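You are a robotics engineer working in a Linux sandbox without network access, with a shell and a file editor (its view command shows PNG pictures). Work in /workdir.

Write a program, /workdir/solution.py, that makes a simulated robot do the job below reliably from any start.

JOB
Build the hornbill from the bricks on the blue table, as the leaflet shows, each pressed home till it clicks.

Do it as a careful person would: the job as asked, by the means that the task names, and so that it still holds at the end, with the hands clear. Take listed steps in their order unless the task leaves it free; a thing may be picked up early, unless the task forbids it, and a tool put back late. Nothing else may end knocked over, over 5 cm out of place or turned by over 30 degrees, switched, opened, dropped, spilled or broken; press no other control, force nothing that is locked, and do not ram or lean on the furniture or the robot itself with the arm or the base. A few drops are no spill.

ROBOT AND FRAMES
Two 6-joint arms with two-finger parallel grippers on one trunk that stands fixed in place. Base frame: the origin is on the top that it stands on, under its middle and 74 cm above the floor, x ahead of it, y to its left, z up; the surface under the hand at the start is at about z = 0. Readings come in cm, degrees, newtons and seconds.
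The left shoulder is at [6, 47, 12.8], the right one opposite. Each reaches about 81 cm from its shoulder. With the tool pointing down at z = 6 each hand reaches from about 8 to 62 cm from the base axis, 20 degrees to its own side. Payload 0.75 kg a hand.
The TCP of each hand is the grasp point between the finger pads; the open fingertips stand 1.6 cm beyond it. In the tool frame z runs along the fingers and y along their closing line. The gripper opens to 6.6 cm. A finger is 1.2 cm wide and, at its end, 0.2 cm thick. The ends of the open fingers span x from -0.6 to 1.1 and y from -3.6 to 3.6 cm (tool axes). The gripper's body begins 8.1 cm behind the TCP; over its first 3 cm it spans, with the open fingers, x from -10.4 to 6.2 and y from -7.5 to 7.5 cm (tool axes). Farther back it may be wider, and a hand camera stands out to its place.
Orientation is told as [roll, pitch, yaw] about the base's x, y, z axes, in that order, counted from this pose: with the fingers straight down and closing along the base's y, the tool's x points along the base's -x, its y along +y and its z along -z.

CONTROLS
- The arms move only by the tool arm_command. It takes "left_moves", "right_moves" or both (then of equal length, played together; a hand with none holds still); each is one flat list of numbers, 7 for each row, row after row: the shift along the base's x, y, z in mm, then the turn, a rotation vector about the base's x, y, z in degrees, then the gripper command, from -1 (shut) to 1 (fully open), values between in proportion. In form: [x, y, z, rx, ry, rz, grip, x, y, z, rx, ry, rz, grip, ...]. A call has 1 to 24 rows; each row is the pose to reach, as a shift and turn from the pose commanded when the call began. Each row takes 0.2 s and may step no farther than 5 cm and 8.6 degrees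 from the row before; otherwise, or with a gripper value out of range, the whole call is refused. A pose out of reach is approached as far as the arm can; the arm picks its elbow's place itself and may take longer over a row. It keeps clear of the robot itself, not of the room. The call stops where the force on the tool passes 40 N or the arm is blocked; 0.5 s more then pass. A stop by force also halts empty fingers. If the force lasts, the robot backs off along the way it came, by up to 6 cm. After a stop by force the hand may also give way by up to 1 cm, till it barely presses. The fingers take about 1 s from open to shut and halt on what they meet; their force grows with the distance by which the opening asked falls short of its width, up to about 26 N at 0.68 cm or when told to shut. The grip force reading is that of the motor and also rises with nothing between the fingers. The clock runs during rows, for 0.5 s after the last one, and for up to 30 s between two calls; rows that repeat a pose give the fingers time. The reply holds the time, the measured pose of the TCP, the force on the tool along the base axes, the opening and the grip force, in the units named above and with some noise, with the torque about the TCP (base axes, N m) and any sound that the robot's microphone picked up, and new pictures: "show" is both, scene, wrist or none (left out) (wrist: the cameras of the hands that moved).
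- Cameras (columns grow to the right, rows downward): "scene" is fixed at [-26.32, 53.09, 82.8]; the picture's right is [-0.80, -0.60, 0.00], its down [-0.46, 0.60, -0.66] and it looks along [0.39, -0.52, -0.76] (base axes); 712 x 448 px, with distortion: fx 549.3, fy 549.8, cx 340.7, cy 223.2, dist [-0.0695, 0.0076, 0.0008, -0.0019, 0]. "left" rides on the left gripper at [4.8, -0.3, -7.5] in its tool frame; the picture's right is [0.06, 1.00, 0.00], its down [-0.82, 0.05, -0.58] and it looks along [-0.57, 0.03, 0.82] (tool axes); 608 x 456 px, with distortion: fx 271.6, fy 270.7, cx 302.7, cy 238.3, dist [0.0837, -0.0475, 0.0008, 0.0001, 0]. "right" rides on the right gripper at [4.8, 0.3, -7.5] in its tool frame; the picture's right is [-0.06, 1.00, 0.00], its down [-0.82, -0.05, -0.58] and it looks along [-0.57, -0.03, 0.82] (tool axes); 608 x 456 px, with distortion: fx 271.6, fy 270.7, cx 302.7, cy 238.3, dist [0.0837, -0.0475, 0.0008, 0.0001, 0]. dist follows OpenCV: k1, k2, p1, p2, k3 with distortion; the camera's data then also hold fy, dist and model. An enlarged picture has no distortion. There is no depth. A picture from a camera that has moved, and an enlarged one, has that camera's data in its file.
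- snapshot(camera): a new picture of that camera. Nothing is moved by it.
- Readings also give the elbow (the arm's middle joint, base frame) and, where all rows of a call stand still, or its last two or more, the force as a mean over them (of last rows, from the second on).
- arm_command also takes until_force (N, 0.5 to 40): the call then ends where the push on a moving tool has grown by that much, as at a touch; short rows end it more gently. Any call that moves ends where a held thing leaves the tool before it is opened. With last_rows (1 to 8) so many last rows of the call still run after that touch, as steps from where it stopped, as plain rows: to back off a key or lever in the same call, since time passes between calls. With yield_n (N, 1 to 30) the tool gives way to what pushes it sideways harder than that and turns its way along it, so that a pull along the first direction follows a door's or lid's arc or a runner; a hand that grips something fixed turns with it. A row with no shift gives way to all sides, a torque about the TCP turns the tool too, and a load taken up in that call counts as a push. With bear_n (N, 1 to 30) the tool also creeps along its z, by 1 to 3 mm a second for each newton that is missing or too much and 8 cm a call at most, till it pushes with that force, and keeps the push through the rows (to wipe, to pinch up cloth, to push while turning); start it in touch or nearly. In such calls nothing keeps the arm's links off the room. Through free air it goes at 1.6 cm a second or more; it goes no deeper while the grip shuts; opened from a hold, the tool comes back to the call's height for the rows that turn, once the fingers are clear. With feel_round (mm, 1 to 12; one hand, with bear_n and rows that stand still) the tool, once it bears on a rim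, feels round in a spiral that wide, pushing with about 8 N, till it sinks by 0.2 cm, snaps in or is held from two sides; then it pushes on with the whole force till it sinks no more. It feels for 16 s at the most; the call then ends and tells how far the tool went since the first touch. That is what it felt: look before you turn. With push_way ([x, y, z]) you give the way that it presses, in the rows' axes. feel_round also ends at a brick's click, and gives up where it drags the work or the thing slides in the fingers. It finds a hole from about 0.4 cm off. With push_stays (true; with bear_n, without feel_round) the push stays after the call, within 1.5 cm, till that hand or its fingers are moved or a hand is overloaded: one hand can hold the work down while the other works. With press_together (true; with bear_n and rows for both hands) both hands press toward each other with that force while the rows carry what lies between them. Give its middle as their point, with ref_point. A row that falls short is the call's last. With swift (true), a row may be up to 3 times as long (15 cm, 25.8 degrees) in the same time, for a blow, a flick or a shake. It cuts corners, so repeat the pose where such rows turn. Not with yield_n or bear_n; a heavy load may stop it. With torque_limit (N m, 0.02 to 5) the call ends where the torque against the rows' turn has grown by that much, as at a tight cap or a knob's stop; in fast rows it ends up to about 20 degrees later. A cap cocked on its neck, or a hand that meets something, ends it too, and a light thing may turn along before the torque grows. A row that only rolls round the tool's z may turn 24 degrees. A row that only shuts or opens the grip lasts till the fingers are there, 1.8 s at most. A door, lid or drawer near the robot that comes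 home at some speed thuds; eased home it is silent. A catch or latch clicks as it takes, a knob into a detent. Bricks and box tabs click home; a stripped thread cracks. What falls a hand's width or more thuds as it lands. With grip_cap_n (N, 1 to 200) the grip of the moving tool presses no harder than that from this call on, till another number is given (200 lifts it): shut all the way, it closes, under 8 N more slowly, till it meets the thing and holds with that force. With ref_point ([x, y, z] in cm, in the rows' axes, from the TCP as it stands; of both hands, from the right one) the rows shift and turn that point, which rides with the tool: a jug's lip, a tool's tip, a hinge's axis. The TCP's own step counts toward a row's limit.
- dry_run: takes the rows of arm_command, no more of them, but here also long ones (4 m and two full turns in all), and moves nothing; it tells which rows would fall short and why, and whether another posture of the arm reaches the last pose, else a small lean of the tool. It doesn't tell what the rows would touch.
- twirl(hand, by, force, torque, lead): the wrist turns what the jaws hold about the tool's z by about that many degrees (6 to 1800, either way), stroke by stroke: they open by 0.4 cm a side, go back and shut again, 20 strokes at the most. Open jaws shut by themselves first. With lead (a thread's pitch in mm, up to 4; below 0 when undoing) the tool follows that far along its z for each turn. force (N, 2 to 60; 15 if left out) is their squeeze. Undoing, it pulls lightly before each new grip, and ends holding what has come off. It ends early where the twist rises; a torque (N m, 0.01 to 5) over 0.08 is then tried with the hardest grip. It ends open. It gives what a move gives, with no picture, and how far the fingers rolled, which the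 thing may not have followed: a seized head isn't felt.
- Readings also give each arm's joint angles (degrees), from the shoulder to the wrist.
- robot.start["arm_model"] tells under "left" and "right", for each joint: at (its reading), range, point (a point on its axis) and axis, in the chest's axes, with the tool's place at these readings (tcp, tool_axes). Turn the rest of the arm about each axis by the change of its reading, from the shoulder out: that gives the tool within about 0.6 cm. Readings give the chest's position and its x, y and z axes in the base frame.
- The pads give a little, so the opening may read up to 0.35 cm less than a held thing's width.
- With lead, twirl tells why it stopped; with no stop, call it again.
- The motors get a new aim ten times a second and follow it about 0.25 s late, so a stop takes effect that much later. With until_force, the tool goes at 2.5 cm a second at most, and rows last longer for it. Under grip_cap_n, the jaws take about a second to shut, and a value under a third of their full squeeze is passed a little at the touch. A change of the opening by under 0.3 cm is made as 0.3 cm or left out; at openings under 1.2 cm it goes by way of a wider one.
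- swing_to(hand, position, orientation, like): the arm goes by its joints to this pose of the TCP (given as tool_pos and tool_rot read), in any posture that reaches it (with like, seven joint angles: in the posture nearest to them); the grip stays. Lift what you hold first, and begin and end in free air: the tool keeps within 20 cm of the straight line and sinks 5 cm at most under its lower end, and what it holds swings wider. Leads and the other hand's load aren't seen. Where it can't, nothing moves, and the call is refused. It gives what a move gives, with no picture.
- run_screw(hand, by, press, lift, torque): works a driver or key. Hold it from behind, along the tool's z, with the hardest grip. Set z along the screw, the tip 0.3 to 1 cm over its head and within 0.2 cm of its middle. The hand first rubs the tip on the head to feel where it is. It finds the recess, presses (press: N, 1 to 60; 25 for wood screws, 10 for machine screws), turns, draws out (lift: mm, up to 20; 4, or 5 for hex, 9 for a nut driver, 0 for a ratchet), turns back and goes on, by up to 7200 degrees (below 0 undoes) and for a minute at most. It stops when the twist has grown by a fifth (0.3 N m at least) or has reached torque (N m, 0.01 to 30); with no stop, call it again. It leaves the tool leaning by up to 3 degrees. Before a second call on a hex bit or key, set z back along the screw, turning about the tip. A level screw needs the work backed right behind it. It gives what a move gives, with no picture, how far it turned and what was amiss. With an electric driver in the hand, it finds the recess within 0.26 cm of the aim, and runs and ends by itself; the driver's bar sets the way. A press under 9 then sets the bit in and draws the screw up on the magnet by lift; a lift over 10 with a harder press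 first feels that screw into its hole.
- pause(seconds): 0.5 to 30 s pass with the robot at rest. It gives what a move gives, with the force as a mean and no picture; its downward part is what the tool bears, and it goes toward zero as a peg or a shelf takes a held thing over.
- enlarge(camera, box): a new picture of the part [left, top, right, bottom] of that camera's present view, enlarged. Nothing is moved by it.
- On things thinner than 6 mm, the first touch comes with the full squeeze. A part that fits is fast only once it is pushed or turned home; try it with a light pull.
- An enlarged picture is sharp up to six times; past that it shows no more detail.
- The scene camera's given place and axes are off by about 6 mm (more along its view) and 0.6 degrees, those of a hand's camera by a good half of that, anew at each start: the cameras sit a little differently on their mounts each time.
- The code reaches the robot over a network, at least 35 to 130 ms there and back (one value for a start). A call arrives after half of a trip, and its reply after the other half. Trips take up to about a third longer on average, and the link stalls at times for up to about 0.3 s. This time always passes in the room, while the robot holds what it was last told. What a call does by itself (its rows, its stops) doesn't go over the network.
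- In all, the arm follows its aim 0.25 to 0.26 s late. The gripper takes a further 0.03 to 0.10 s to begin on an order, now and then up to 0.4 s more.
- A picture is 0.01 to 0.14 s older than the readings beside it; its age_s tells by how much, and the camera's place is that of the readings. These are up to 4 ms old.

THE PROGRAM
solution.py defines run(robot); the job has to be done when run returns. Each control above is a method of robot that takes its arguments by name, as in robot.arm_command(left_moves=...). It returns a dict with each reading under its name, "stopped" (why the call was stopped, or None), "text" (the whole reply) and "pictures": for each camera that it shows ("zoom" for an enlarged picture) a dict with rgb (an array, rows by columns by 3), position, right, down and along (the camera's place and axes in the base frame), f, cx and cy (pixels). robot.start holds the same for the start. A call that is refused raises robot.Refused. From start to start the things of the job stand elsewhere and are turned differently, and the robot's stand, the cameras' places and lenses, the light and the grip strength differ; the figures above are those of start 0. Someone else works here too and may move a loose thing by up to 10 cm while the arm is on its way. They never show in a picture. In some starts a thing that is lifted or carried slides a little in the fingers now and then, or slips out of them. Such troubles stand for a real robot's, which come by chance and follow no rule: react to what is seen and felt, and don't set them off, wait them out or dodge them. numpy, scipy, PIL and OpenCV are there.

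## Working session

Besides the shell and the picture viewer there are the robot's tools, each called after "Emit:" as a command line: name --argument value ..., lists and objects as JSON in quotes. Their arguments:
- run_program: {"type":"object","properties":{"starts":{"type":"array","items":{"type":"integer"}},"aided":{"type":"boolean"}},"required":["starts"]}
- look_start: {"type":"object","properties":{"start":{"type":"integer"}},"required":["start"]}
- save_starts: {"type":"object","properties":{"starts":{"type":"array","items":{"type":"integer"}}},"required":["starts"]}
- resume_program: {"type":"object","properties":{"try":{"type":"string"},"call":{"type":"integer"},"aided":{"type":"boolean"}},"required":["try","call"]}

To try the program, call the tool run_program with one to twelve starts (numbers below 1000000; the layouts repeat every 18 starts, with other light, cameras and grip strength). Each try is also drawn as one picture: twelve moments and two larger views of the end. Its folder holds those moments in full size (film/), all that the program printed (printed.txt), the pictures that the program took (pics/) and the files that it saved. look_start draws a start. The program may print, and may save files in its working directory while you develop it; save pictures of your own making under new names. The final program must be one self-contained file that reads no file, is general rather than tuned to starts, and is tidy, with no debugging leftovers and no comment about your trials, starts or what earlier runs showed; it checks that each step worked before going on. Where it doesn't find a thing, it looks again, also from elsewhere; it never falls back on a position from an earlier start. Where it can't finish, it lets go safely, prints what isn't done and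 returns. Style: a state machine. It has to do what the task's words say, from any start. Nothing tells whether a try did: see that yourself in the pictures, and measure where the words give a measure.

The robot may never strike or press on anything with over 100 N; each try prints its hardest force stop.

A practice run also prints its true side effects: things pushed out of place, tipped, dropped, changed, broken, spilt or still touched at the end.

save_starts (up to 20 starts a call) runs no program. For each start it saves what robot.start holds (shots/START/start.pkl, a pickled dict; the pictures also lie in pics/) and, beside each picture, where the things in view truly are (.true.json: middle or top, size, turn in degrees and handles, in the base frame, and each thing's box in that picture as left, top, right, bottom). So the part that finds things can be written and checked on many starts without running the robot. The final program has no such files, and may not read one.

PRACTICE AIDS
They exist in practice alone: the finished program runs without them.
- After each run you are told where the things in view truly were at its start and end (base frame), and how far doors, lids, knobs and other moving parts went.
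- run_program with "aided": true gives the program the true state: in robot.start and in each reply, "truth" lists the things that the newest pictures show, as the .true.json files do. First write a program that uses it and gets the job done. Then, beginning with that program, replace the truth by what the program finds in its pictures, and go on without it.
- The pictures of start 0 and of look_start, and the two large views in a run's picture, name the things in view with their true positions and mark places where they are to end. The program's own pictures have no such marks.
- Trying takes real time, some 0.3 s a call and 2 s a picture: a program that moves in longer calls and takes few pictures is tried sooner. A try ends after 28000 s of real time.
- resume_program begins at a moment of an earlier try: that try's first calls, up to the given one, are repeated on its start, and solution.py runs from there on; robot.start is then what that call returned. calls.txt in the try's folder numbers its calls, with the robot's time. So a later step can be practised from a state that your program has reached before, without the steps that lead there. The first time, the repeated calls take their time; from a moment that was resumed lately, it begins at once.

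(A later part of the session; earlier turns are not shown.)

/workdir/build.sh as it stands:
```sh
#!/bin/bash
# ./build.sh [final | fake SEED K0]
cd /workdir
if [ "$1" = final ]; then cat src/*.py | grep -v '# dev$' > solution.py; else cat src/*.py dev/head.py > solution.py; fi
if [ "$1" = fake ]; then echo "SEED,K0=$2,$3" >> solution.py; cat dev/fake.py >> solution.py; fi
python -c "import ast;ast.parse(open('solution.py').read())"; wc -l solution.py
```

```bash
cd /workdir && cat src/c_arm.py
```

```text
# ----------------------------------------------------------------------------
# The arms. All poses are those of the grip: the point between the fingertips.
# ----------------------------------------------------------------------------

TIPS = pose(pos=(0.3, 0, 1.6))                               # the grip in the tool's frame
FULL_GAP = 6.6
JOINTS = [0, 1, 3, 4, 5, 6]
DEAD_BAND = np.array([0.4, 0.7, 0.5, 0.4, 0.5, 0.85])        # degrees that a joint trails its command
GIVE = np.array([0, 0.23, 0.24, 0, 0, 0])                    # degrees that it yields per N m
UPPER_AND_FOREARM, WRIST_TO_TIPS, WRIST_LIMIT = 60.2, 21.6, 168.0


class Halted(Exception):
    """A move ended early: the arm met something, or the brick left the fingers."""


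def nudged(a, step):
    """The pose shifted and turned by a step of six numbers in the base's axes."""
    return pose(turn(step[3:]) @ a[:3, :3], a[:3, 3] + step[:3])


def step_between(a, b):
    return np.r_[b[:3, 3] - a[:3, 3], turn_vector(b[:3, :3] @ a[:3, :3].T)]


def raised(a, height):
    return pose(pos=(0, 0, height)) @ a


class Arm:
    """One arm with its gripper. It commands each joint ahead by that joint's dead band."""

    def __init__(self, robot, side):
        self.robot, self.side = robot, side
        model = robot.start["arm_model"][side]
        chest = pose(Rotation.from_matrix(np.transpose(robot.start["chest axes"])).as_matrix(),
                     robot.start["chest position"])
        self.zero = np.array(model["at"])[JOINTS]
        self.pivots = carry(chest, model["point"])[JOINTS]
        self.axes = unit(np.array(model["axis"])[JOINTS]) @ chest[:3, :3].T
        axes = Rotation.from_matrix(np.transpose(model["tool_axes"])).as_matrix()
        self.home = chest @ pose(axes, model["tcp"]) @ TIPS
        self.shoulder = self.pivots[1]
        self.lean_error, self.rise_error, self.levelled = np.zeros(3), 0.0, False
        self.clicks = 0                    # heard during its moves, less the pops of bricks that came loose again
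        self.read(robot.start)
        self.aim = self.pose               # where the command brings the grip if nothing is in the way
        self.lead = np.zeros(6)            # how far the command is ahead of the aim, joint by joint
        self.opening = FULL_GAP

    def read(self, reply):
        side = self.side
        rot = Rotation.from_euler("xyz", reply[side + "_tool_rot"], degrees=True).as_matrix()
        self.pose = self.corrected(pose(rot @ FINGERS_DOWN, reply[side + "_tool_pos"]) @ TIPS)
        self.joints = np.array(reply[side + "_joint angles"])[JOINTS]
        self.gap = reply[side + "_finger_gap"]
        self.force = np.array(reply[side + "_wrist_force"])
        sounds = str(reply.get("heard"))
        self.clicks += sounds.count("click") - sounds.count("pop")

    def bearing(self, grip):
        return np.degrees(np.arctan2(*(grip[:2, 3] - self.shoulder[:2])[::-1]))

    def corrected(self, grip, way=1):
        """A pose as the motors read it, put right by what the camera has shown (way -1: back)."""
        return nudged(grip, way * np.r_[0, 0, self.rise_error, turn([0, 0, self.bearing(grip)]) @ self.lean_error])

    def level_by(self, place):
        """Correct the readings so that a thing seen at this place stands level on the table, if it may."""
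        tilt = turn_onto(place[:3, 2], UP)
        height = (self.pose[:3, 3] + tilt @ (place[:3, 3] - self.pose[:3, 3]))[2]
        if self.levelled and (norm(turn_vector(tilt)) > 4 or abs(height) > 0.8):
            return
        self.levelled = True
        self.lean_error = self.lean_error + turn([0, 0, -self.bearing(self.pose)]) @ turn_vector(tilt)
        self.rise_error -= height
        step = np.r_[0, 0, -height, turn_vector(tilt)]
        self.pose, self.aim = nudged(self.pose, step), nudged(self.aim, step)

    def forward(self, joints):
        """The grip's pose at these joint angles, and its step for a degree of each joint."""
        chain, pivots, axes = np.eye(4), [], []
        for axis, pivot, rot in zip(self.axes, self.pivots, turn(self.axes * (joints - self.zero)[:, None])):
            pivots.append(carry(chain, pivot))
            axes.append(chain[:3, :3] @ axis)
            chain = chain @ pose(rot, pivot - rot @ pivot)
        grip = chain @ self.home
        return grip, np.r_[np.radians(np.cross(axes, grip[:3, 3] - pivots)).T, np.transpose(axes)]

    def solve(self, goal, joints):
        for _ in range(4):
            grip, rates = self.forward(joints)
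            change = np.linalg.solve(rates.T @ rates + 1e-5 * np.eye(6), rates.T @ step_between(grip, goal))
            joints = joints + np.clip(change, -15, 15)
        return joints, rates

    def stance(self, grip):
        """A pose as bearing and distance from the shoulder, height, wrist angle and two tilts."""
        bearing, tilt = self.bearing(grip), turn_onto(-UP, grip[:3, 2])
        wrist = wrap(yaw_of(tilt.T @ grip[:3, :3] @ FINGERS_DOWN) - bearing)
        return np.r_[bearing, norm(grip[:2, 3] - self.shoulder[:2]), grip[2, 3], wrist, turn_vector(tilt)[:2]]

    def pose_of(self, stance):
        bearing, distance, height, wrist, *tilt = stance
        x, y = self.shoulder[:2] + distance * turn([0, 0, bearing])[:2, 0]
        return pose(turn([*tilt, 0]) @ turn([0, 0, bearing + wrist]) @ FINGERS_DOWN, (x, y, height))

    def spare_reach(self, grips):
        """By how much the arm could reach beyond the farthest of these poses."""
        x, y, z = (grips[:, :3, 3] - WRIST_TO_TIPS * grips[:, :3, 2] - self.shoulder).T
        outward = np.hypot(x, y) - WRIST_TO_TIPS * np.radians(self.lean_error[1])
        return UPPER_AND_FOREARM - np.hypot(outward, z - self.rise_error).max()

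    def within_reach(self, stance, spare):
        """The stance, drawn in as far as it takes to have so much reach to spare."""
        return stance - np.eye(6)[1] * 1.3 * max(0, spare - self.spare_reach(self.pose_of(stance)[None]))

    def can_take(self, grips):
        """Whether the robot's own check lets the arm go to these poses, one after the other."""
        start, rows = self.corrected(self.aim, -1) @ inverse(TIPS), []
        yaw = self.stance(self.aim)[[0, 3]].sum()
        for grip in grips:
            step = step_between(start, self.corrected(grip, -1) @ inverse(TIPS))
            wanted = self.stance(grip)[[0, 3]].sum() - yaw
            ways = [step[3:] + laps * 360 * unit(step[3:]) for laps in (0, -1)]
            rows += [*10 * step[:3], *min(ways, key=lambda way: norm(way - wanted * UP)), 1.0]
        try:
            return "short" not in self.robot.dry_run(**{self.side + "_moves": rows})["text"]
        except self.robot.Refused:
            return False

    def path(self, stances, stride=3.0, twist=6.5):
        """Poses along these stances, a row apart."""
        poses = []
        for a, b in zip(stances, stances[1:]):
            change = b - a
            length = norm([np.radians(change[0]) * max(a[1], b[1]), *change[1:3]])
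            angle = abs(change[0] + change[3]) + norm(change[4:])
            count = int(np.ceil(max(length / stride, angle / twist, 1e-3)))
            poses += [self.pose_of(a + change * k / count) for k in range(1, count + 1)]
        return poses

    def believe(self, share=1.0, drift=np.zeros(6)):
        """Take this share of the last miss, less a drift after it, as lasting: the next move makes up for it."""
        self.aim = nudged(self.aim, (step_between(self.aim, self.pose) - drift) * share)

    def follow(self, poses, opening=None, pushes=None):
        """Go through these poses, a row each, pushing down by so many newtons."""
        self.opening = self.opening if opening is None else opening
        start = self.corrected(self.aim, -1)
        joints, rates = self.solve(start, self.joints)
        rows = [(nudged(start, rates @ self.lead), self.aim)]
        for aim, push in zip(poses, pushes or [None] * len(poses)):
            goal, before = self.corrected(aim, -1), joints
            joints, rates = self.solve(goal, joints)
            if push is None:
                self.lead = np.clip(self.lead + 8 * (joints - before), -DEAD_BAND, DEAD_BAND)
            else:
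                self.lead = -GIVE * np.degrees(rates[2]) * push / 100
            last = rows[-1][0]
            step = step_between(last, nudged(goal, rates @ self.lead))
            count = int(max(norm(step[:3]) / 4.6, norm(step[3:]) / 8.3)) + 1
            rows += [(nudged(last, step * k / count), aim) for k in range(1, count + 1)]
        while len(rows) > 1:
            tools = [command @ inverse(TIPS) for command, _ in rows[:22]]
            moves = [[*step_between(tools[0], tool) * [10, 10, 10, 1, 1, 1], 2 * self.opening / FULL_GAP - 1]
                     for tool in tools[1:]]
            reply = self.robot.arm_command(**{self.side + "_moves": np.ravel(moves).tolist()})
            self.read(reply)
            rows = rows[len(moves):]
            self.aim = rows[0][1]
            miss = step_between(self.aim, self.pose)
            if reply["stopped"] or norm(miss[:3]) > 3.0 or norm(miss[3:]) > 10:
                self.aim, self.lead = self.pose, np.zeros(6)
                raise Halted(reply["stopped"] or "the arm fell short")

    def go(self, goal, via=(), stride=3.0, opening=None):
        self.believe()
        self.follow(self.path([self.stance(self.pose), *via, self.stance(goal)], stride), opening)

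    def rise(self, height, stride=3.0):
        self.go(self.pose_of(self.within_reach(self.stance(raised(self.pose, height)), 0.5)), stride=stride)

    def set_fingers(self, opening):
        self.follow([self.aim] * 2, opening)

    def push(self, goal, before, force):
        """Change the downward push toward the goal; slowly, since a jerk makes bricks pop loose."""
        pushes = np.linspace(before, force, int(abs(force - before) / 2) + 2)[1:]
        self.follow([goal] * len(pushes), pushes=list(pushes))

    def ease(self):
        """Stop pushing: command the grip to where it is."""
        self.follow([self.pose] * 2, pushes=[0, 0])

    def stroke(self, goal, away=np.zeros(3), depth=0.0):
        """Back off, come down onto the goal with every joint on the move, and go on down by depth.

        Joints that all arrive from a known side stop much more exactly than after a small correction.
        """
        rates = self.solve(self.corrected(goal, -1), self.joints)[1]
        down = np.linalg.solve(rates, np.r_[-1.2 * UP, 0, 0, 0])
        change = down + np.linalg.solve(rates, np.r_[-away, 0, 0, 0])
        way = np.sign(np.where(np.abs(change) > 0.15, change, down))
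        way[0] = np.sign(change[0]) if abs(change[0]) > 0.15 else 1
        way[3] = np.sign(rates[:3, 0] @ rates[:3, 3]) * way[0]
        way[5] = 1
        back = -rates @ (way * np.maximum(np.abs(change), (0.4, 0.35, 0.35, 0.4, 0.35, 0.8)))
        start = nudged(goal, back)
        poses = [raised(self.aim, 0.6)] if self.aim[2, 3] < goal[2, 3] + 0.6 else []
        poses += self.path([self.stance((poses or [self.aim])[0]), self.stance(start)], 1.2) + [start]
        poses += [nudged(goal, back * share) for share in (0.78, 0.58, 0.4, 0.25, 0.13, 0.05, 0)]
        poses += [raised(goal, -depth * share) for share in (0.33, 0.67, 1) if depth]
        self.follow(poses)
```

```bash
cd /workdir && cat src/d_find.py
```

```text
# ----------------------------------------------------------------------------
# Finding things on the table
# ----------------------------------------------------------------------------

class Kind:
    """A sort of part as it lies on the table: its name, colour and shape, and the turns that leave it the same."""

    def __init__(self, name, colour, long, wide=2, height=BRICK_H, sloped=False, grip=0.0):
        self.name, self.colour, self.long, self.sloped = name, colour, long, sloped
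        self.grip = grip                   # where along it the fingers hold it
        self.solid = brick_solid(long, wide, height, sloped)
        self.period = 360 if sloped else 90 if long == wide else 180
        self.upright, self.rest = self, np.eye(4)      # for a tipped brick: what it is, and how it lies
        self.parts = [(self.solid, self.rest)]
        self.hull = self.solid.hull
        self.middle = np.array([0, 0, height / 2])
        self.radius = norm(self.solid.half)
        self.steps = []                    # for the base plate: what is built onto it

    def twins(self):
        return [flat_pose(0, 0, yaw) for yaw in range(0, 360, self.period)]

    @cache
    def tipped(self):
        """The kinds that this brick becomes when it lies on a side, on an end or on its top."""
        fall = np.arctan2(BRICK_H + STUD_H - LIP_H, self.solid.half[0] - self.solid.studs[0, 0] - STUD_R)
        tips = [(0, -90, 0), (0, 180 - np.degrees(fall) * self.sloped, 0)]
        tips += {90: [], 180: [(90, 0, 0)], 360: [(90, 0, 0), (-90, 0, 0)]}[self.period]
        kinds, solid = [], brick_solid(self.long, sloped=self.sloped, underside=True)
        for tip in tips:
            kind, hull = copy.copy(self), self.hull @ turn(tip).T
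            kind.middle = np.ptp(hull, axis=0) / 2 * UP
            kind.rest = pose(turn(tip), kind.middle - (hull.min(0) + hull.max(0)) / 2)
            kind.parts, kind.hull = [(solid, kind.rest)], carry(kind.rest, self.hull)
            kind.period = self.period if tip[1] == 180 else 360
            kinds.append(kind)
        return kinds


BROWN_2X4 = Kind("brown 2x4 brick", "brown", 4)
WHITE_2X3 = Kind("white 2x3 brick", "white", 3)
WHITE_SLOPE = Kind("white 2x2 slope", "white", 2, sloped=True, grip=-0.15)
BLACK_2X2 = Kind("black 2x2 brick", "black", 2)
BLACK_SLOPE = Kind("black 2x2 slope", "black", 2, sloped=True, grip=-0.15)
YELLOW_SLOPE = Kind("yellow 2x3 slope", "yellow", 3, sloped=True, grip=-1.15)
RED_SLOPE = Kind("red 2x2 slope", "red", 2, sloped=True, grip=-0.15)
BRICKS = [BROWN_2X4, WHITE_2X3, WHITE_SLOPE, BLACK_2X2, BLACK_SLOPE, YELLOW_SLOPE, RED_SLOPE]


class Step:
    """A step of the leaflet: a brick on the plate's middle rows, from a column (0 at the tail) on.

    The hand's camera sees most of the seat from the seat's -x side. beside: that end of the brick
    comes to lie against another one.
    """

    def __init__(self, kind, column, layer, yaw=0, beside=False):
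        self.kind, self.beside = kind, beside
        self.seat = flat_pose((column + kind.long / 2 - 4) * PITCH, 0, yaw, PLATE_H + layer * BRICK_H)
        self.hull = carry(self.seat, kind.hull)


STEPS = [Step(BROWN_2X4, 2, 0), Step(WHITE_SLOPE, 0, 0, 180, beside=True),
         Step(WHITE_2X3, 3, 1), Step(BLACK_SLOPE, 1, 1, 180, beside=True),
         Step(BLACK_2X2, 4, 2), Step(BLACK_SLOPE, 2, 2, 180, beside=True),
         Step(BLACK_2X2, 3, 3, 180), Step(YELLOW_SLOPE, 5, 3, beside=True),
         Step(RED_SLOPE, 4, 4, 180)]


def model_after(count):
    """The base plate with so many steps built on it."""
    kind = Kind("green base plate", "green", 8, 4, PLATE_H)
    kind.steps = STEPS[:count]
    kind.parts += [(step.kind.solid, step.seat) for step in kind.steps]
    kind.period = 180 if count < 2 else 360
    return kind


MODELS = [model_after(count) for count in range(len(STEPS) + 1)]
LEAFLET = Solid([(-9.65, 0), (9.65, 0), (3.9, 26.5)], 21.0, step=0.5)     # it leans back toward +x


def on_table(view, pixels, height=0.0):
    """Where the rays through these pixels come down to that height."""
    rays = view.rays(pixels) @ view.pose[:3, :3].T
    reach = (height - view.pose[2, 3]) / np.minimum(rays[..., 2:], -1e-3)
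    return view.pose[:3, 3] + rays * reach


def project(view, points):
    return view.pixels(carry(inverse(view.pose), points))


def within_work_area(points):
    return (points[..., 0] > -12) & (points[..., 0] < 62) & (np.abs(points[..., 1]) < 56)


def colour_masks(view):
    """The picture sorted by colour, judged against the table: the bluest bright surface."""
    logs = np.log(cv2.GaussianBlur(view.rgb.astype(np.float32), (0, 0), 0.9) + 8)
    red, green, blue = np.moveaxis(logs, 2, 0)
    tones = np.dstack([logs.mean(2), red - blue, green - (red + blue) / 2])
    grid = np.stack(np.meshgrid(np.arange(0, view.width, 4), np.arange(0, view.height, 4)), -1)
    likely = within_work_area(on_table(view, grid)) & view.valid[::4, ::4]
    samples = tones[::4, ::4][likely if likely.sum() > 200 else view.valid[::4, ::4]]
    samples = samples[samples[:, 0] > np.percentile(samples[:, 0], 90) - 0.55]
    samples = samples[samples[:, 1] < np.percentile(samples[:, 1], 25) + 0.05]
    light, warm, green = np.moveaxis(tones - np.median(samples, 0), 2, 0)
    plain = (light > -0.55) & (np.abs(green) < 0.07)
    masks = {
        "table": plain & (np.abs(warm) < 0.085),
        "white": plain & (warm >= 0.085) & (warm < 0.36),
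        "black": (light <= -0.55) & (warm < 0.28) & (np.abs(green) < 0.12),
        "brown": (light < -0.35) & (warm >= 0.28) & (warm < 0.95) & (green > -0.2) & (green < 0.04),
        "red": (warm > 0.55) & (green <= -0.2),
        "yellow": (warm > 0.6) & (green > 0.07),
        "green": (warm < 0.4) & (green > 0.13),
    }
    return {name: mask & view.valid for name, mask in masks.items()}


class Blob:
    """A patch of one colour that has the size of a part and lies on the table."""

    def __init__(self, colour, mask, point, whole):
        self.colour, self.mask, self.point, self.whole = colour, mask, point, whole


def disc(radius):
    return cv2.getStructuringElement(cv2.MORPH_ELLIPSE, (2 * max(1, int(radius)) + 1,) * 2)


def outlines_of(mask):
    return list(cv2.findContours(mask, cv2.RETR_EXTERNAL, cv2.CHAIN_APPROX_NONE)[0])


def bulges(mask, scale):
    """What sticks out of a large patch, as a dark brick does whose shadow joins it to the robot."""
    core = cv2.distanceTransform(mask, cv2.DIST_L2, 5) > 3.2 * scale
    beyond = cv2.distanceTransform((~core).view(np.uint8), cv2.DIST_L2, 5) > 3.5 * scale
    return outlines_of(cv2.morphologyEx(mask & beyond, cv2.MORPH_OPEN, disc(0.7 * scale))) if core.any() else []


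def find_blobs(view, colours):
    masks, blobs = colour_masks(view), []
    scale = view.f[0] / norm(on_table(view, np.array([view.width, view.height]) / 2) - view.pose[:3, 3])
    for colour in colours:
        mask = cv2.medianBlur(masks[colour].astype(np.uint8), 3)
        mask = cv2.morphologyEx(cv2.morphologyEx(mask, cv2.MORPH_CLOSE, disc(0.12 * scale)), cv2.MORPH_OPEN, disc(0.12 * scale))
        outlines = outlines_of(mask)
        if colour == "green":              # the bricks on the plate cut its green in two
            gap = np.ones((int(5 * scale) + 1,) * 2, np.uint8)
            outlines = outlines_of(cv2.morphologyEx(mask, cv2.MORPH_CLOSE, gap, borderValue=0) | mask)
        if colour == "black":
            large = [outline for outline in outlines if max(cv2.boundingRect(outline)[2:]) > 10 * scale]
            outlines += bulges(cv2.drawContours(np.zeros_like(mask), large, -1, 1, -1) & mask, scale)
        for outline in outlines:
            left, top, width, height = cv2.boundingRect(outline)
            point = on_table(view, (left + width / 2, top + height / 2), 1.0)
            per_cm = view.f[0] / norm(point - view.pose[:3, 3])
            area, length = cv2.contourArea(outline) / per_cm ** 2, max(width, height) / per_cm
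            least, most, longest = (10, 170, 21) if colour == "green" else (2.5, 55, 12)
            if not (least < area < most and length < longest and within_work_area(point)):
                continue
            shape = cv2.drawContours(np.zeros_like(mask), [outline], -1, 1, -1)
            away = cv2.distanceTransform(1 - shape, cv2.DIST_L2, 3) / per_cm
            ring = (away > 0.5) & (away < 1.3) & view.valid & ~masks["black"]
            if ring.any() and (masks["table"] | masks["green"])[ring].mean() > 0.45:
                whole = view.inside(np.array([(left, top), (left + width, top + height)]), 2).all()
                blobs.append(Blob(colour, (shape & mask if colour == "green" else shape) > 0, point, whole))
    return blobs


def outline_mask(view, hulls, place):
    """The pixels that these convex hulls cover when their body lies at place in the camera's frame."""
    mask = np.zeros((view.height, view.width), np.uint8)
    for hull in hulls:
        corners = np.rint(view.pixels(carry(place, hull))).clip(-5e3, 5e3).astype(np.int32)
        cv2.fillConvexPoly(mask, cv2.convexHull(corners), 1)
    return mask > 0


def colour_shape(view, kind, place):
    return outline_mask(view, [kind.hull], place) & ~outline_mask(view, [step.hull for step in kind.steps], place) & view.valid


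def overlap(a, b):
    return np.count_nonzero(a & b) / max(np.count_nonzero(a | b), 1)


def middle_of(mask):
    moments = cv2.moments(mask.view(np.uint8), True)
    return np.array([moments["m10"], moments["m01"]]) / max(moments["m00"], 1)


def guesses_for(view, blob, kind):
    """The yaws, as poses in the camera's frame, at which this kind covers the blob best."""
    to_camera, ring = inverse(view.pose), []
    middle, spot = on_table(view, middle_of(blob.mask), 1.0), blob.point
    for yaw in range(0, kind.period, 10):
        for _ in range(2):
            shape = colour_shape(view, kind, to_camera @ flat_pose(*spot[:2], yaw))
            spot = spot + middle - on_table(view, middle_of(shape), 1.0) if shape.any() else blob.point
        place = to_camera @ flat_pose(*spot[:2], yaw)
        ring.append((overlap(blob.mask, colour_shape(view, kind, place)), kind, place))
    return [guess for k, guess in enumerate(ring) if guess[0] >= max(ring[k - 1][0], ring[(k + 1) % len(ring)][0])]


def track(view, parts, place, width, slack=(0.6, 0.6, 0.6, 2, 2, 4), screens=()):
    """The support and pose (in the camera's frame) of a body that lies within width (cm) of place."""
    slid = slide_search(view, parts, place, width * view.f[0] / place[2, 3], screens, count=3)
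    results = []
    for start, reach in [(place, (5, 3, 2, 2))] + [(start, (12, 8, 6, 4, 2.5, 2)) for _, start in [(0, place)] + slid]:
        found, support = fit_edges(view, parts, start, slack, reach, screens)
        results.append((support.mean() - 0.04 * norm(found[:3, 3] - place[:3, 3]), support.mean(), found))
    return max(results, key=lambda result: result[0])[1:]


def share_in_view(view, kind, place):
    outline = cv2.convexHull(view.pixels(carry(place, kind.hull)).astype(np.float32))
    return np.count_nonzero(outline_mask(view, [kind.hull], place) & view.valid) / max(cv2.contourArea(outline), 1)


def share_explained(view, blob, kind, place):
    """How many of the edges inside a blob are this kind's own."""
    slopes, inner = view.slopes(), cv2.erode(blob.mask.view(np.uint8), disc(4)) > 0
    edges = inner & (slopes[..., 0] + slopes[..., 2] > 30)
    u, v = np.rint(view.pixels(carry(place, visible_edges(view, kind.parts, place)[0]))).astype(int).T
    own = np.zeros(inner.shape, np.uint8)
    own[v, u] = 1
    own = cv2.dilate(own, disc(2 + 0.1 * view.f[0] / place[2, 3])) > 0
    return 1 - np.count_nonzero(edges & ~own) / (np.count_nonzero(edges) + 0.1 * np.count_nonzero(inner) + 1)


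def identify(view, blob, kinds, hunches=()):
    """How well a blob is explained, by which kind, and at what pose in the camera's frame.

    hunches lists (kind, pose) to be tried besides what the blob's outline suggests.
    """
    def judged(kind, place, support):
        fit = overlap(blob.mask, colour_shape(view, kind, place)) * share_explained(view, blob, kind, place)
        return support * fit ** 0.5 * min(1.0, share_in_view(view, kind, place) / 0.4), kind, place

    guesses = sorted((guess for kind in kinds for guess in guesses_for(view, blob, kind)), key=lambda g: -g[0])
    results = []
    for _, kind, place in guesses[:5 + 2 * len(kinds)]:
        reach = np.geomspace(max(3.0, 0.35 * view.f[0] / place[2, 3]), 2.0, 6)
        place, support = fit_edges(view, kind.parts, place, (1.5, 1.5, 1.5, 3, 3, 10), reach)
        results.append(judged(kind, place, support.mean()))
    results.sort(key=lambda result: -result[0])
    if results[0][0] < 0.78:
        for kind, place in [*hunches, *(result[1:] for result in results[:3])]:
            tilt = turn_onto(place[:3, 2], view.pose[2, :3])
            level = place @ pose(pos=kind.middle) @ pose(place[:3, :3].T @ tilt @ place[:3, :3]) @ pose(pos=-kind.middle)
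            for start, slack in ((place, 3), (level, 1)):
                support, found = track(view, kind.parts, start, 0.4 * kind.radius, (1.5, 1.5, 1.5, slack, slack, 6))
                results.append(judged(kind, found, support))
    return max(results, key=lambda result: result[0])


def find_leaflet(view):
    """The leaflet's pose: a printed white face that rises from a straight edge on the table."""
    masks = colour_masks(view)
    table, paper = masks["table"].astype(np.float32), masks["white"].astype(np.float32)
    ink = cv2.dilate(masks["green"].astype(np.uint8), np.ones((5, 5))).astype(np.float32)
    foot, top = LEAFLET.corners[0] * (1, 0, 1), LEAFLET.corners[-1] * (1, 0, 1)

    def face(across, up):
        return np.array([foot + (top - foot) * u + (0, a, 0) for a in across for u in up])

    row = np.linspace(-19.5, 19.5, 14)
    tests = [(paper - table, face(row, (0.03, 0.09)), 1.0),
             (paper - table, face((-20.2, 20.2), np.linspace(0.05, 0.95, 10)), 1.0),
             (table - paper, face(row, (0,)) - (1.0, 0, 0), 1.0),
             (table - paper, face((-22, 22), np.linspace(0.0, 0.3, 5)), 0.5),
             (ink, face(row[1:-1], np.linspace(0.08, 0.8, 9)), 4.0)]
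    best = np.array([20.0, 0.0, 0.0])
    for spans, strides, blur in (((60, 45, 180), (3, 3, 12), 4.0), ((5, 5, 12), (1, 1, 3), 1.5),
                                 ((1.2, 1.2, 3), (0.4, 0.4, 1), 0.8)):
        lines = [middle + np.arange(-span, span + 0.01, stride) for middle, span, stride in zip(best, spans, strides)]
        spots = np.array([(x, y, 0) for x in lines[0] for y in lines[1]])
        scores = np.zeros((len(lines[2]), len(spots)))
        for image, points, weight in tests:
            image = cv2.GaussianBlur(image, (0, 0), blur)
            for k, yaw in enumerate(lines[2]):
                pixels = project(view, spots[:, None] + points @ turn([0, 0, yaw]).T)
                scores[k] += weight * (view.lookup(image, pixels) * view.inside(pixels)).mean(1)
        facing = np.array([(spots - view.pose[:3, 3]) @ turn([0, 0, yaw])[:, 0] > 0 for yaw in lines[2]])
        k, n = np.unravel_index(np.argmax(np.where(facing, scores, -9)), scores.shape)
        best = np.array([*spots[n, :2], lines[2][k]])
    place = fit_edges(view, [(LEAFLET, np.eye(4))], inverse(view.pose) @ flat_pose(*best),
                      (1.5, 2.5, 0.01, 0.01, 0.01, 3), (6, 4, 3, 2))[0]
    return scores[k, n], view.pose @ place


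class FingerEdges:
    """The edges of the two fingers in the grip's frame, in the form of a solid that hides nothing."""

    LINES = np.array([[(0.53, 0, 0), (-0.53, 0, 0)], [(-0.53, 0, 0), (-2.49, 0.57, -5.42)],
                      [(0.53, 0.02, 0), (1.15, 2.64, -4.42)]])
    OUTLINE = np.array([(-0.53, -0.08, 0), (0.61, -0.08, 0), (1.06, 1.9, -3.2), (1.0, 14, -3.3),
                        (-4, 14, -7.5), (-3.3, 0.62, -7.5)])

    def __init__(self, gap):
        points, tangents = [], []
        for side in (-1, 1):
            for (a, b), count in zip((self.LINES + (0, gap / 2, 0)) * (1, side, 1), (14, 30, 30)):
                points.append(a + np.outer(np.linspace(0.08, 0.9, count), b - a))
                tangents.append(np.tile(unit(b - a), (count, 1)))
        self.points, self.tangents = np.concatenate(points), np.concatenate(tangents)

    def hides(self, points, eye, grow):
        return np.zeros(len(points), bool)


class Camera:
    """The scene camera, or the camera on an arm's hand."""

    FINGERS_BOX, WORK_BOX = (152, 100, 456, 328), (152, 20, 456, 248)

    def __init__(self, robot, name, arm=None):
        self.robot, self.name, self.arm = robot, name, arm
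        self.first = View(robot.start["pictures"][name])
        self.bend = robot.start["pictures"][name].get("dist", [0.0])[0]
        self.mount = inverse(self.first.pose) @ arm.pose if arm else None     # the grip in its frame

    def pose(self):
        return self.arm.pose @ inverse(self.mount) if self.arm else self.first.pose

    def picture(self, box=None):
        if box is None:
            view = View(self.robot.snapshot(camera=self.name)["pictures"][self.name])
        else:
            view = View(self.robot.enlarge(camera=self.name, box=[int(edge) for edge in box])["pictures"]["zoom"])
        view.pose = self.pose()
        return view

    def look(self, box=None):
        """A new picture, with the fingers masked."""
        view = self.picture(box)
        if self.arm:
            fingers = np.zeros(view.valid.shape, np.uint8)
            for side in (-1, 1):
                outline = (FingerEdges.OUTLINE + (0, self.arm.gap / 2, 0)) * (1, side, 1)
                cv2.fillPoly(fingers, [np.rint(view.pixels(carry(self.mount, outline))).astype(np.int32)], 1)
            view.valid &= fingers == 0
        return view

    def box_round(self, point, radius):
        """The part of the picture that shows this point with so many centimetres round it."""
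        seen, size = carry(inverse(self.pose()), point), np.array([self.first.width, self.first.height])
        flat = seen[:2] / max(seen[2], 1.0)
        middle = flat * (1 + self.bend * min(flat @ flat, 1.0)) * self.first.f + self.first.c
        half = size / 2 * np.clip(2 * radius * self.first.f[1] / max(seen[2], 1.0) / size[1], 1 / 6.5, 0.99)
        middle = np.clip(middle, half, size - half)
        return (*(middle - half), *(middle + half))

    def calibrate(self):
        """Find the fingertips in the picture, which tells how the camera sits on the hand."""
        view, parts, results = self.picture(self.FINGERS_BOX), [(FingerEdges(self.arm.gap), np.eye(4))], []
        for depth in (0, -0.5, 0.5, -1, 1):
            for _, start in slide_search(view, parts, self.mount @ pose(pos=(0, 0, depth)), 50, count=2):
                results.append(fit_edges(view, parts, start, (0.5, 0.5, 0.7, 0.2, 0.2, 0.2), (12, 8, 5, 3, 2)))
        mount, support = max(results, key=lambda result: result[1].mean())
        note("cal", self.name, support.mean(), (inverse(self.mount) @ mount)[:3, 3])  # dev
        if support.mean() > 0.75:
            self.mount = mount
        return support.mean() > 0.75
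```

```bash
cd /workdir && cat src/e_plan.py; cat dev/fake.py dev/head.py
```

```text
# ----------------------------------------------------------------------------
# What stands where, and what room the hands have
# ----------------------------------------------------------------------------

GRIP_HEIGHT = 0.75        # of the fingertips over a brick's foot
CARRY_HEIGHT = 5.5        # of the fingertips over the table
LOOK_BACK, AIM_BACK = 8.0, 3.4            # the hand's distances from a brick for its first and second look
HOVER = 4.0               # of a brick over its seat
SPARE_REACH = 1.5         # nearer than this to full stretch an arm can't be relied on
DETOUR = 4.0              # the strain that is worth putting a brick down to take it anew


class Thing:
    """A part on the table. seen_by is the arm that measured it from near by, if one has."""

    def __init__(self, kind, place, seen_by=None):
        self.kind, self.place, self.seen_by = kind, place, seen_by
        self.visits = 0                    # how often a hand has come to measure it

    def distance_to(self, point):
        return norm(self.place[:2, 3] - point[:2])


def standing(kind, place):
    """The brick as it stands after it is let go at this place, if it falls onto its foot."""
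    own = place @ kind.rest
    return Thing(kind.upright, flat_pose(*own[:2, 3], yaw_of(turn_onto(own[:3, 2], UP) @ own[:3, :3])))


class Post:
    """An upright cylinder, for the parts of the robot that stand on the table."""

    def __init__(self, radius, top):
        self.radius, self.top = radius, top

    def distance(self, points):
        return np.maximum(np.hypot(points[..., 0], points[..., 1]) - self.radius, points[..., 2] - self.top)


def lattice(xs, ys, heights):
    return np.array([(x, y, -height) for x in xs for y in ys for height in heights], float)


def hand_points(gap):
    """Points all over the hand, in the grip's frame."""
    fingers = [lattice(np.linspace(-0.53 - 0.36 * h, 0.53 + 0.14 * h, 3), gap / 2 + np.array([0, 0.2 + 0.55 * h]), [h])
               for h in (0, 0.8, 1.6, 2.4, 3.4, 4.4)]
    fingers.append(lattice((-3.0, -0.7, 1.6), gap / 2 + np.array([0.6, 2.2, 3.8]), (5.5, 7, 8.5)))
    fingers = np.concatenate(fingers)
    return np.concatenate([fingers, fingers * (1, -1, 1),
                           lattice((3.5, 6.0), (-1.5, 1.5), (7.8, 11)),                     # camera
                           lattice((-4, -0.5, 3), np.linspace(-7.6, 7.6, 7), (9.7, 13)),    # rail
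                           lattice((-11, -7.5), (-3, 3), (11, 15, 19)),                     # bracket
                           lattice((-4, 4), (-4, 4), (16, 20, 25))])                        # wrist


HAND_BODY = hand_points(FULL_GAP)[hand_points(FULL_GAP)[:, 2] < -5]


def opening_for(kind, grip_on_brick):
    """The gap between the fingers with which they go down round a brick."""
    return min(FULL_GAP, np.ptp(kind.hull @ grip_on_brick[:3, 1]) + 2.0)


def backed(grip, distance):
    return grip @ pose(pos=(0, 0, -distance))


def hand_turn(yaw, pitch=0, roll=0):
    """The hand's axes; a pitch above zero lowers its camera."""
    return turn([0, 0, yaw]) @ FINGERS_DOWN @ turn([0, -pitch, 0]) @ turn([roll, 0, 0])


def squared(kind, hold):
    """The pose that a brick takes as the fingers shut on it: square to them and in their middle."""
    axes = (hold @ kind.rest)[:3, :3]
    across = axes[:, np.argmax(np.abs(axes[1]))]
    hold = pose(turn_onto(across * np.sign(across[1]), (0, 1, 0))) @ hold
    span = carry(hold, kind.hull)[:, 1]
    return pose(pos=(0, -(span.min() + span.max()) / 2, 0)) @ hold


def setting_down(kind, hold):
    """How awkward it is to set a held brick down as upright as can be, and the grip's pose for it (at yaw 0).

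    The long brick can't be gripped by its ends, so from its side it is first stood on one.
    """
    top, options = kind.rest[:3, 0 if kind.long > 3 and abs(kind.rest[2, 1]) > 0.5 else 2], []
    for pitch in range(-45, 69):
        grip = pose(hand_turn(0, pitch))
        leaning = angle_between((grip @ hold)[:3, :3] @ top, UP)
        foot = carry(grip @ hold, kind.hull)[:, 2].min()
        drop = max(0, foot + 1.0 - carry(grip, HAND_BODY)[:, 2].min())
        options.append((0.05 * max(0, leaning - 20) + 0.01 * leaning + 0.25 * drop, raised(grip, drop - foot)))
    return min(options, key=lambda option: option[0])


@cache
def grips_on(kind):
    """The ways to take a brick, as (awkwardness, pose of the grip in the brick's frame)."""
    grips = []
    if kind.upright is not kind:           # a tipped one is taken with the hand pitched the other way
        on_side = abs(kind.rest[2, 1]) > 0.5
        across = kind.rest[:3, 1 if not on_side else 0 if kind.long < 4 else 2]
        spot = carry(kind.rest, (0, 0, 0.55)) if on_side and kind.sloped else kind.middle
        for yaw in np.degrees(np.arctan2(across[1], across[0])) + np.array([-90, 90]):
            for pitch in (-38, -25, -10, 10, 25, 38, 48):
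                grip = pose(hand_turn(yaw, pitch), spot)
                grip = backed(grip, -np.clip(spot[2] - 0.9, 0, 0.2 if on_side and kind.sloped else 0.5))
                grips.append((setting_down(kind, inverse(grip))[0] + 0.005 * abs(pitch), grip))
        return grips
    for yaw in (0, 180) if kind.long > 3 else (0, 90, 180, 270):
        endwise = yaw % 180 == 90 and kind.period != 90
        spot = (0, 0, 0.3 if kind.sloped else GRIP_HEIGHT) if endwise else (kind.grip, 0, GRIP_HEIGHT)
        for pitch in (0, -15, 15, -28, 28):
            for roll in (0,) if endwise else (0, -14, 14):
                awkward = 0.04 * abs(pitch) + 0.15 * abs(roll) + endwise * (4.0 if kind.sloped else 1.0)
                grips.append((awkward, pose(hand_turn(yaw, pitch, roll), spot + 0.15 * UP * bool(roll))))
    return grips


def holds_for(step, hold):
    """A held brick's poses in the grip's frame, one for each way round that it can go onto its seat."""
    for twin in step.kind.twins():
        grip = inverse(hold @ twin)
        along, height = grip[0, 3] - step.kind.grip, grip[2, 3]
        least, most = (-0.4, 0.4 if step.kind.long == 3 else 0.55) if step.beside else (-0.6, 0.6)
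        square = abs(grip[1, 1]) > 0.99 and angle_between(grip[:3, 2], -UP) < 10
        if square and least < along < most and 0.35 < height < 1.3:
            yield hold @ twin


class Table:
    """What is known of the things on the table."""

    def __init__(self, arms):
        self.arms = arms
        self.bricks, self.model, self.leaflet = [], None, None
        self.built = 0
        self.refused = []                  # (arm, pose) to which no way was found
        self.posts = [(Post(4.5, 13), np.eye(4), 0.0), (Post(2.5, 99), np.eye(4), 0.0)]
        self.posts += [(Post(radius, top), flat_pose(*arm.shoulder[:2], 0), 0.0)
                       for arm in arms for radius, top in ((8.3, 13), (10.0, 0.5))]

    def obstacles(self, without=None, built=None):
        """Each as (shape, pose, margin). built below zero leaves the model out."""
        built = self.built if built is None else built
        found = self.posts + [(brick.kind.solid, brick.place @ brick.kind.rest, 0.25)
                              for brick in self.bricks if brick is not without]
        if self.leaflet is not None:
            found.append((LEAFLET, self.leaflet, 1.0))
        if self.model and built >= 0:
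            found += [(solid, self.model.place @ seat, 0.4) for solid, seat in MODELS[built].parts]
        return found

    @staticmethod
    def room(grips, points, obstacles):
        """For each pose of the grip, the least room that these points of the hand have."""
        spots = points @ grips[:, :3, :3].transpose(0, 2, 1) + grips[:, None, :3, 3]
        room = np.full(len(grips), 9.0)
        for shape, place, margin in obstacles:
            near = np.linalg.norm(grips[:, :2, 3] - place[:2, 3], axis=1) < (45 if shape is LEAFLET else 28)
            if near.any():
                room[near] = np.minimum(room[near], shape.distance(carry(inverse(place), spots[near])).min(1) - margin)
        return room

    def strain(self, arm, grips, gap, obstacles):
        """How tight these poses are for the arm: 0 if they are easy, infinite if it can't take them."""
        grips = np.array(grips)
        spare, wrist = arm.spare_reach(grips), abs(arm.stance(grips[0])[3])
        outward = grips[0, :2, 2] @ unit(grips[0, :2, 3] - arm.shoulder[:2])      # this straightens the wrist
        if spare < SPARE_REACH or wrist > WRIST_LIMIT or outward > 0.5 or carry(grips[0], HAND_BODY)[:, 2].min() < 0.5:
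            return np.inf
        if any(other is arm and np.abs((grips - goal) * (10, 10, 10, 1)).max((1, 2)).min() < 2 for other, goal in self.refused):
            return np.inf
        room = self.room(grips, hand_points(gap), obstacles).min()
        if room < -1.0:
            return np.inf
        return 0.6 * max(0, 2 - room) + 5 * max(0, 0.2 - room) + 0.7 * max(0, 5 - spare) + 0.04 * max(0, wrist - 145)

    def seating(self, arm, step, hold):
        """The strain of putting a held brick onto its seat, and the hold that does it best."""
        options = [(np.inf, None)]
        for twin in holds_for(step, hold):
            grip = self.model.place @ step.seat @ inverse(twin)
            grips = [raised(grip, height) for height in (0, 2, HOVER)]
            poor_view = (twin[0, 0] > 0) * (5.0 if step.kind is YELLOW_SLOPE else 0 if step is STEPS[0] else 2.0)
            options.append((self.strain(arm, grips, 4.4, self.obstacles(built=-1)) + poor_view, twin))
        return min(options, key=lambda option: option[0])

    def easiest_seating(self, step):
        """The least strain with which a step can be done at all, and the arm for it."""
        holds = [inverse(on_brick) for awkward, on_brick in grips_on(step.kind) if not awkward]
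        return min(((self.seating(arm, step, hold)[0], arm) for arm in self.arms for hold in holds), key=lambda o: o[0])

    def pickings(self, brick, step=None, built=None, plain=False):
        """The ways to pick a brick up, as (cost, arm, grip); dearer if it can't go on to the step's seat."""
        obstacles, options = self.obstacles(brick, built), []
        least = min(self.easiest_seating(step)[0], 99) if step else 0
        for arm in self.arms:
            if brick.distance_to(arm.shoulder) > 70:
                continue
            for awkward, on_brick in grips_on(brick.kind):
                if plain and awkward > 0:
                    continue
                grip = brick.place @ on_brick
                grips = [backed(grip, distance) for distance in (0, 2, 4, 6, LOOK_BACK)]
                cost = awkward + self.strain(arm, grips, opening_for(brick.kind, on_brick), obstacles)
                if step and cost < np.inf:
                    cost += min(DETOUR, self.seating(arm, step, inverse(on_brick))[0] - least)
                if cost < np.inf:
                    options.append((cost, arm, grip))
        return sorted(options, key=lambda option: option[0])

    def resting_grip(self, arm, kind, hold, taboo):
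        """Where this arm can let go of a held brick so that it can be taken from there to its seat."""
        step = next(step for step in STEPS[self.built:] if step.kind is kind.upright)
        taker = self.easiest_seating(step)[1]
        spots = np.array([(x, y, 0) for x in np.arange(8, 52, 1.5) for y in np.arange(-42, 42.1, 1.5)])

        def beyond(point, distance):
            return np.linalg.norm(spots[:, :2] - point[:2], axis=1) - distance

        limits = [np.full(len(spots), 3.0 if kind.upright is kind else 6.0), beyond(np.zeros(2), 14),
                  beyond(self.model.place[:, 3], 11.5 if self.model.seen_by else 20)]
        limits += [beyond(brick.place[:, 3], 0.5 + kind.radius + brick.kind.radius) for brick in self.bricks]
        limits += [beyond(thing.place[:, 3], 4) for thing in taboo]
        limits += [-beyond(other.shoulder, 57) for other in (arm, taker)]
        limits += [beyond(other.shoulder, 21) for other in self.arms]
        if self.leaflet is not None:
            limits.append(LEAFLET.distance(carry(inverse(self.leaflet), spots)) - 7)
        merit = np.min(limits, 0) - 0.02 * beyond(arm.pose[:, 3], 0) - 0.02 * beyond(self.model.place[:, 3], 0)
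        obstacles, options, low = self.obstacles(), [(np.inf, None)], setting_down(kind, hold)[1]
        for _ in range(12):
            spot = spots[np.argmax(merit)]
            merit[beyond(spot, 2.5) < 0] = -np.inf
            for yaw in range(0, 360, 20):
                grip = flat_pose(*spot[:2], yaw) @ low
                grips = [grip, raised(grip, 2.5), *(backed(grip, distance) for distance in (2, 4, 6))]
                cost = self.strain(arm, grips, opening_for(kind, inverse(hold)), obstacles)
                cost += 0.002 * abs(arm.stance(grip)[3] - arm.stance(arm.pose)[3])
                cost += 3 * max(0, 0.5 - self.room(grip[None], carry(hold, kind.hull), obstacles)[0])
                if cost < options[0][0]:
                    onward = self.pickings(standing(kind, grip @ hold), step, STEPS.index(step), plain=True)
                    options.append((cost + (onward[0][0] if onward else 9), grip))
                    options.sort(key=lambda option: option[0])
            if options[0][0] < 1.5:
                break
        note("spot cost", options[0][0])  # dev
        return options[0][1]

    def way(self, arm, goal, load=()):
        """Stances by which the arm gets to the goal with room to spare, with these points as its load."""
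        a, b = arm.stance(arm.pose), arm.stance(goal)
        points, obstacles = np.concatenate([hand_points(arm.opening), np.reshape(load, (-1, 3))]), self.obstacles()

        def moved(stance, height, least=0, most=99):
            stance = np.r_[stance[0], np.clip(stance[1], least, most), max(stance[2], height), stance[3:]]
            return arm.within_reach(stance, SPARE_REACH)

        ways = [[]] if norm(goal[:3, 3] - arm.pose[:3, 3]) < 12 else []
        for height, radius in sorted(((h, r) for h in (CARRY_HEIGHT, 9, 13, 18, 24, 30) for r in (99, 44, 36, 28, 21)),
                                     key=lambda hr: 1.5 * hr[0] + max(0, a[1] - hr[1]) + max(0, b[1] - hr[1])):
            ways.append([moved(a, min(height, 13)), moved(a, height, 21, radius),
                         moved(b, height, 21, radius), moved(b, min(height, 13))])
        tight = []
        for via in ways:
            grips = np.array([arm.pose] + arm.path([a, *via, b], 1.5, 10))
            if arm.spare_reach(grips[1:]) < min(SPARE_REACH, arm.spare_reach(grips[[0, -1]])) - 0.3:
                continue
            room, wanted = self.room(grips, points, obstacles), np.full(len(grips), 1.8)
            for end in (0, -1):
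                wanted = np.minimum(wanted, room[end] + 0.3 * np.linalg.norm(grips[:, :3, 3] - grips[end, :3, 3], axis=1))
            lack, checks = (wanted - room).max(), grips[::-(len(grips) // 20 + 1)][::-1]
            if lack < 0.2 and arm.can_take(checks):
                return via
            if lack >= 0.2 and room.min() > min(0, room[0], room[-1]) - 0.5:
                tight.append((lack, via, checks))
        for _, via, checks in sorted(tight, key=lambda option: option[0])[:6]:
            if arm.can_take(checks):
                return via
        self.refused.append((arm, goal))
        raise Halted("there is no clear way")

# fake slips
_B=[]; _init=Builder.__init__
def _i(s,r):
    _init(s,r); _B.append(s); s._rng=np.random.default_rng(int(abs(r.start['left_tool_pos'][0]*1000+r.start['right_tool_rot'][0]*100+r.start['right_wrist_force'][1]*7777))+SEED); s._done=set(); s._in=False
    s._k0=int(s._rng.integers(0,K0))
Builder.__init__=_i
_fit=Builder.fit_on
def fit_on(s):
    s._in=True; s._mode=s._rng.random()<0.5
    try: return _fit(s)
    finally: s._in=False
Builder.fit_on=fit_on
_follow=Arm.follow
def _f(a,poses,opening=None,pushes=None):
    b=_B[0] if _B else None
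    if b and b._in and b.table.built>=b._k0 and b.table.built not in b._done:
        seat=b.table.model.place@b.step.seat
        ok=[k for k,p in enumerate(poses) if b.table.model.distance_to(p[:,3])<7.5 and (inverse(seat)@p@b.hold)[2,3]>2.0]
        travel=norm(poses[0][:3,3]-poses[-1][:3,3])>5
        if ok and (b._mode or not travel):
            k=int(b._rng.choice(ok)); b._done.add(b.table.built)
            _follow(a,poses[:k+1]); rel=inverse(seat)@a.pose@b.hold
            _follow(a,[a.aim]*2,3.8); _follow(a,[a.aim]*2,0)
            note('FAKE',b.table.built,rel[:3,3],turn_vector(rel))
            _follow(a,poses[k:k+2])
            raise Halted('fake slip: the held thing left the tool')
    return _follow(a,poses,opening,pushes)
Arm.follow=_f
MOST_ROUNDS=1

# ---- dev only
import pickle as _pk, traceback as _tb, time as _time
_LOG=[]; _CALLS=[]; _T0=_time.time()
def note(*a):
    def f(x):
        if isinstance(x,np.ndarray): return '['+' '.join(f'{v:.2f}' for v in x.ravel())+']'
        if isinstance(x,(float,np.floating)): return f'{x:.2f}'
        return str(x)
    _LOG.append(f'{len(_CALLS):4d} '+' '.join(f(x) for x in a))
class _Rec:
    def __init__(s,r): s.r=r; s.start=r.start; s.Refused=r.Refused
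    def __getattr__(s,n):
        def call(**k):
            rep=getattr(s.r,n)(**k); c=dict(rep); c['pictures']={p:{a:b for a,b in d.items() if a!='rgb'} for p,d in rep.get('pictures',{}).items()}
            _CALLS.append((n,k,c))
            if n=='arm_command':
                e=[l for l in rep['text'].split('\n') if not l.startswith(('left_','right_','chest','time','stops so','left joints allow','right joints allow'))]
                if e: note('   >>',e)
            return rep
        return call
_run=run
def run(robot):
    try: _run(_Rec(robot))
    except Exception: _LOG.append(_tb.format_exc()); print(_tb.format_exc()[-600:])
    finally:
        open('log.txt','w').write('\n'.join(_LOG)+'\n'); _pk.dump((robot.start,_CALLS),open('calls.pkl','wb'))
        print('real',round(_time.time()-_T0),'cpu',round(_time.process_time()),'strokes',sum('MISS' in l for l in _LOG),'halts',sum('HALT' in l for l in _LOG))
```

```bash
cd /workdir && ./build.sh && cp -r src src_v30 && cp solution.py /tmp/sol_v30.py && ls runs | tail -30
```

```text
1861 solution.py
023_start15
023_start16
023_start17
023_start3
023_start5
023_start9
024_start18
024_start20
024_start22
024_start24
024_start25
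024_start26
024_start29
024_start35
024_start39
024_start45
024_start51
024_start53
025_start39
026_start29
027_start24
028_start51
029_start1
029_start11
029_start14
029_start2
029_start4
029_start6
029_start7
029_start8
```

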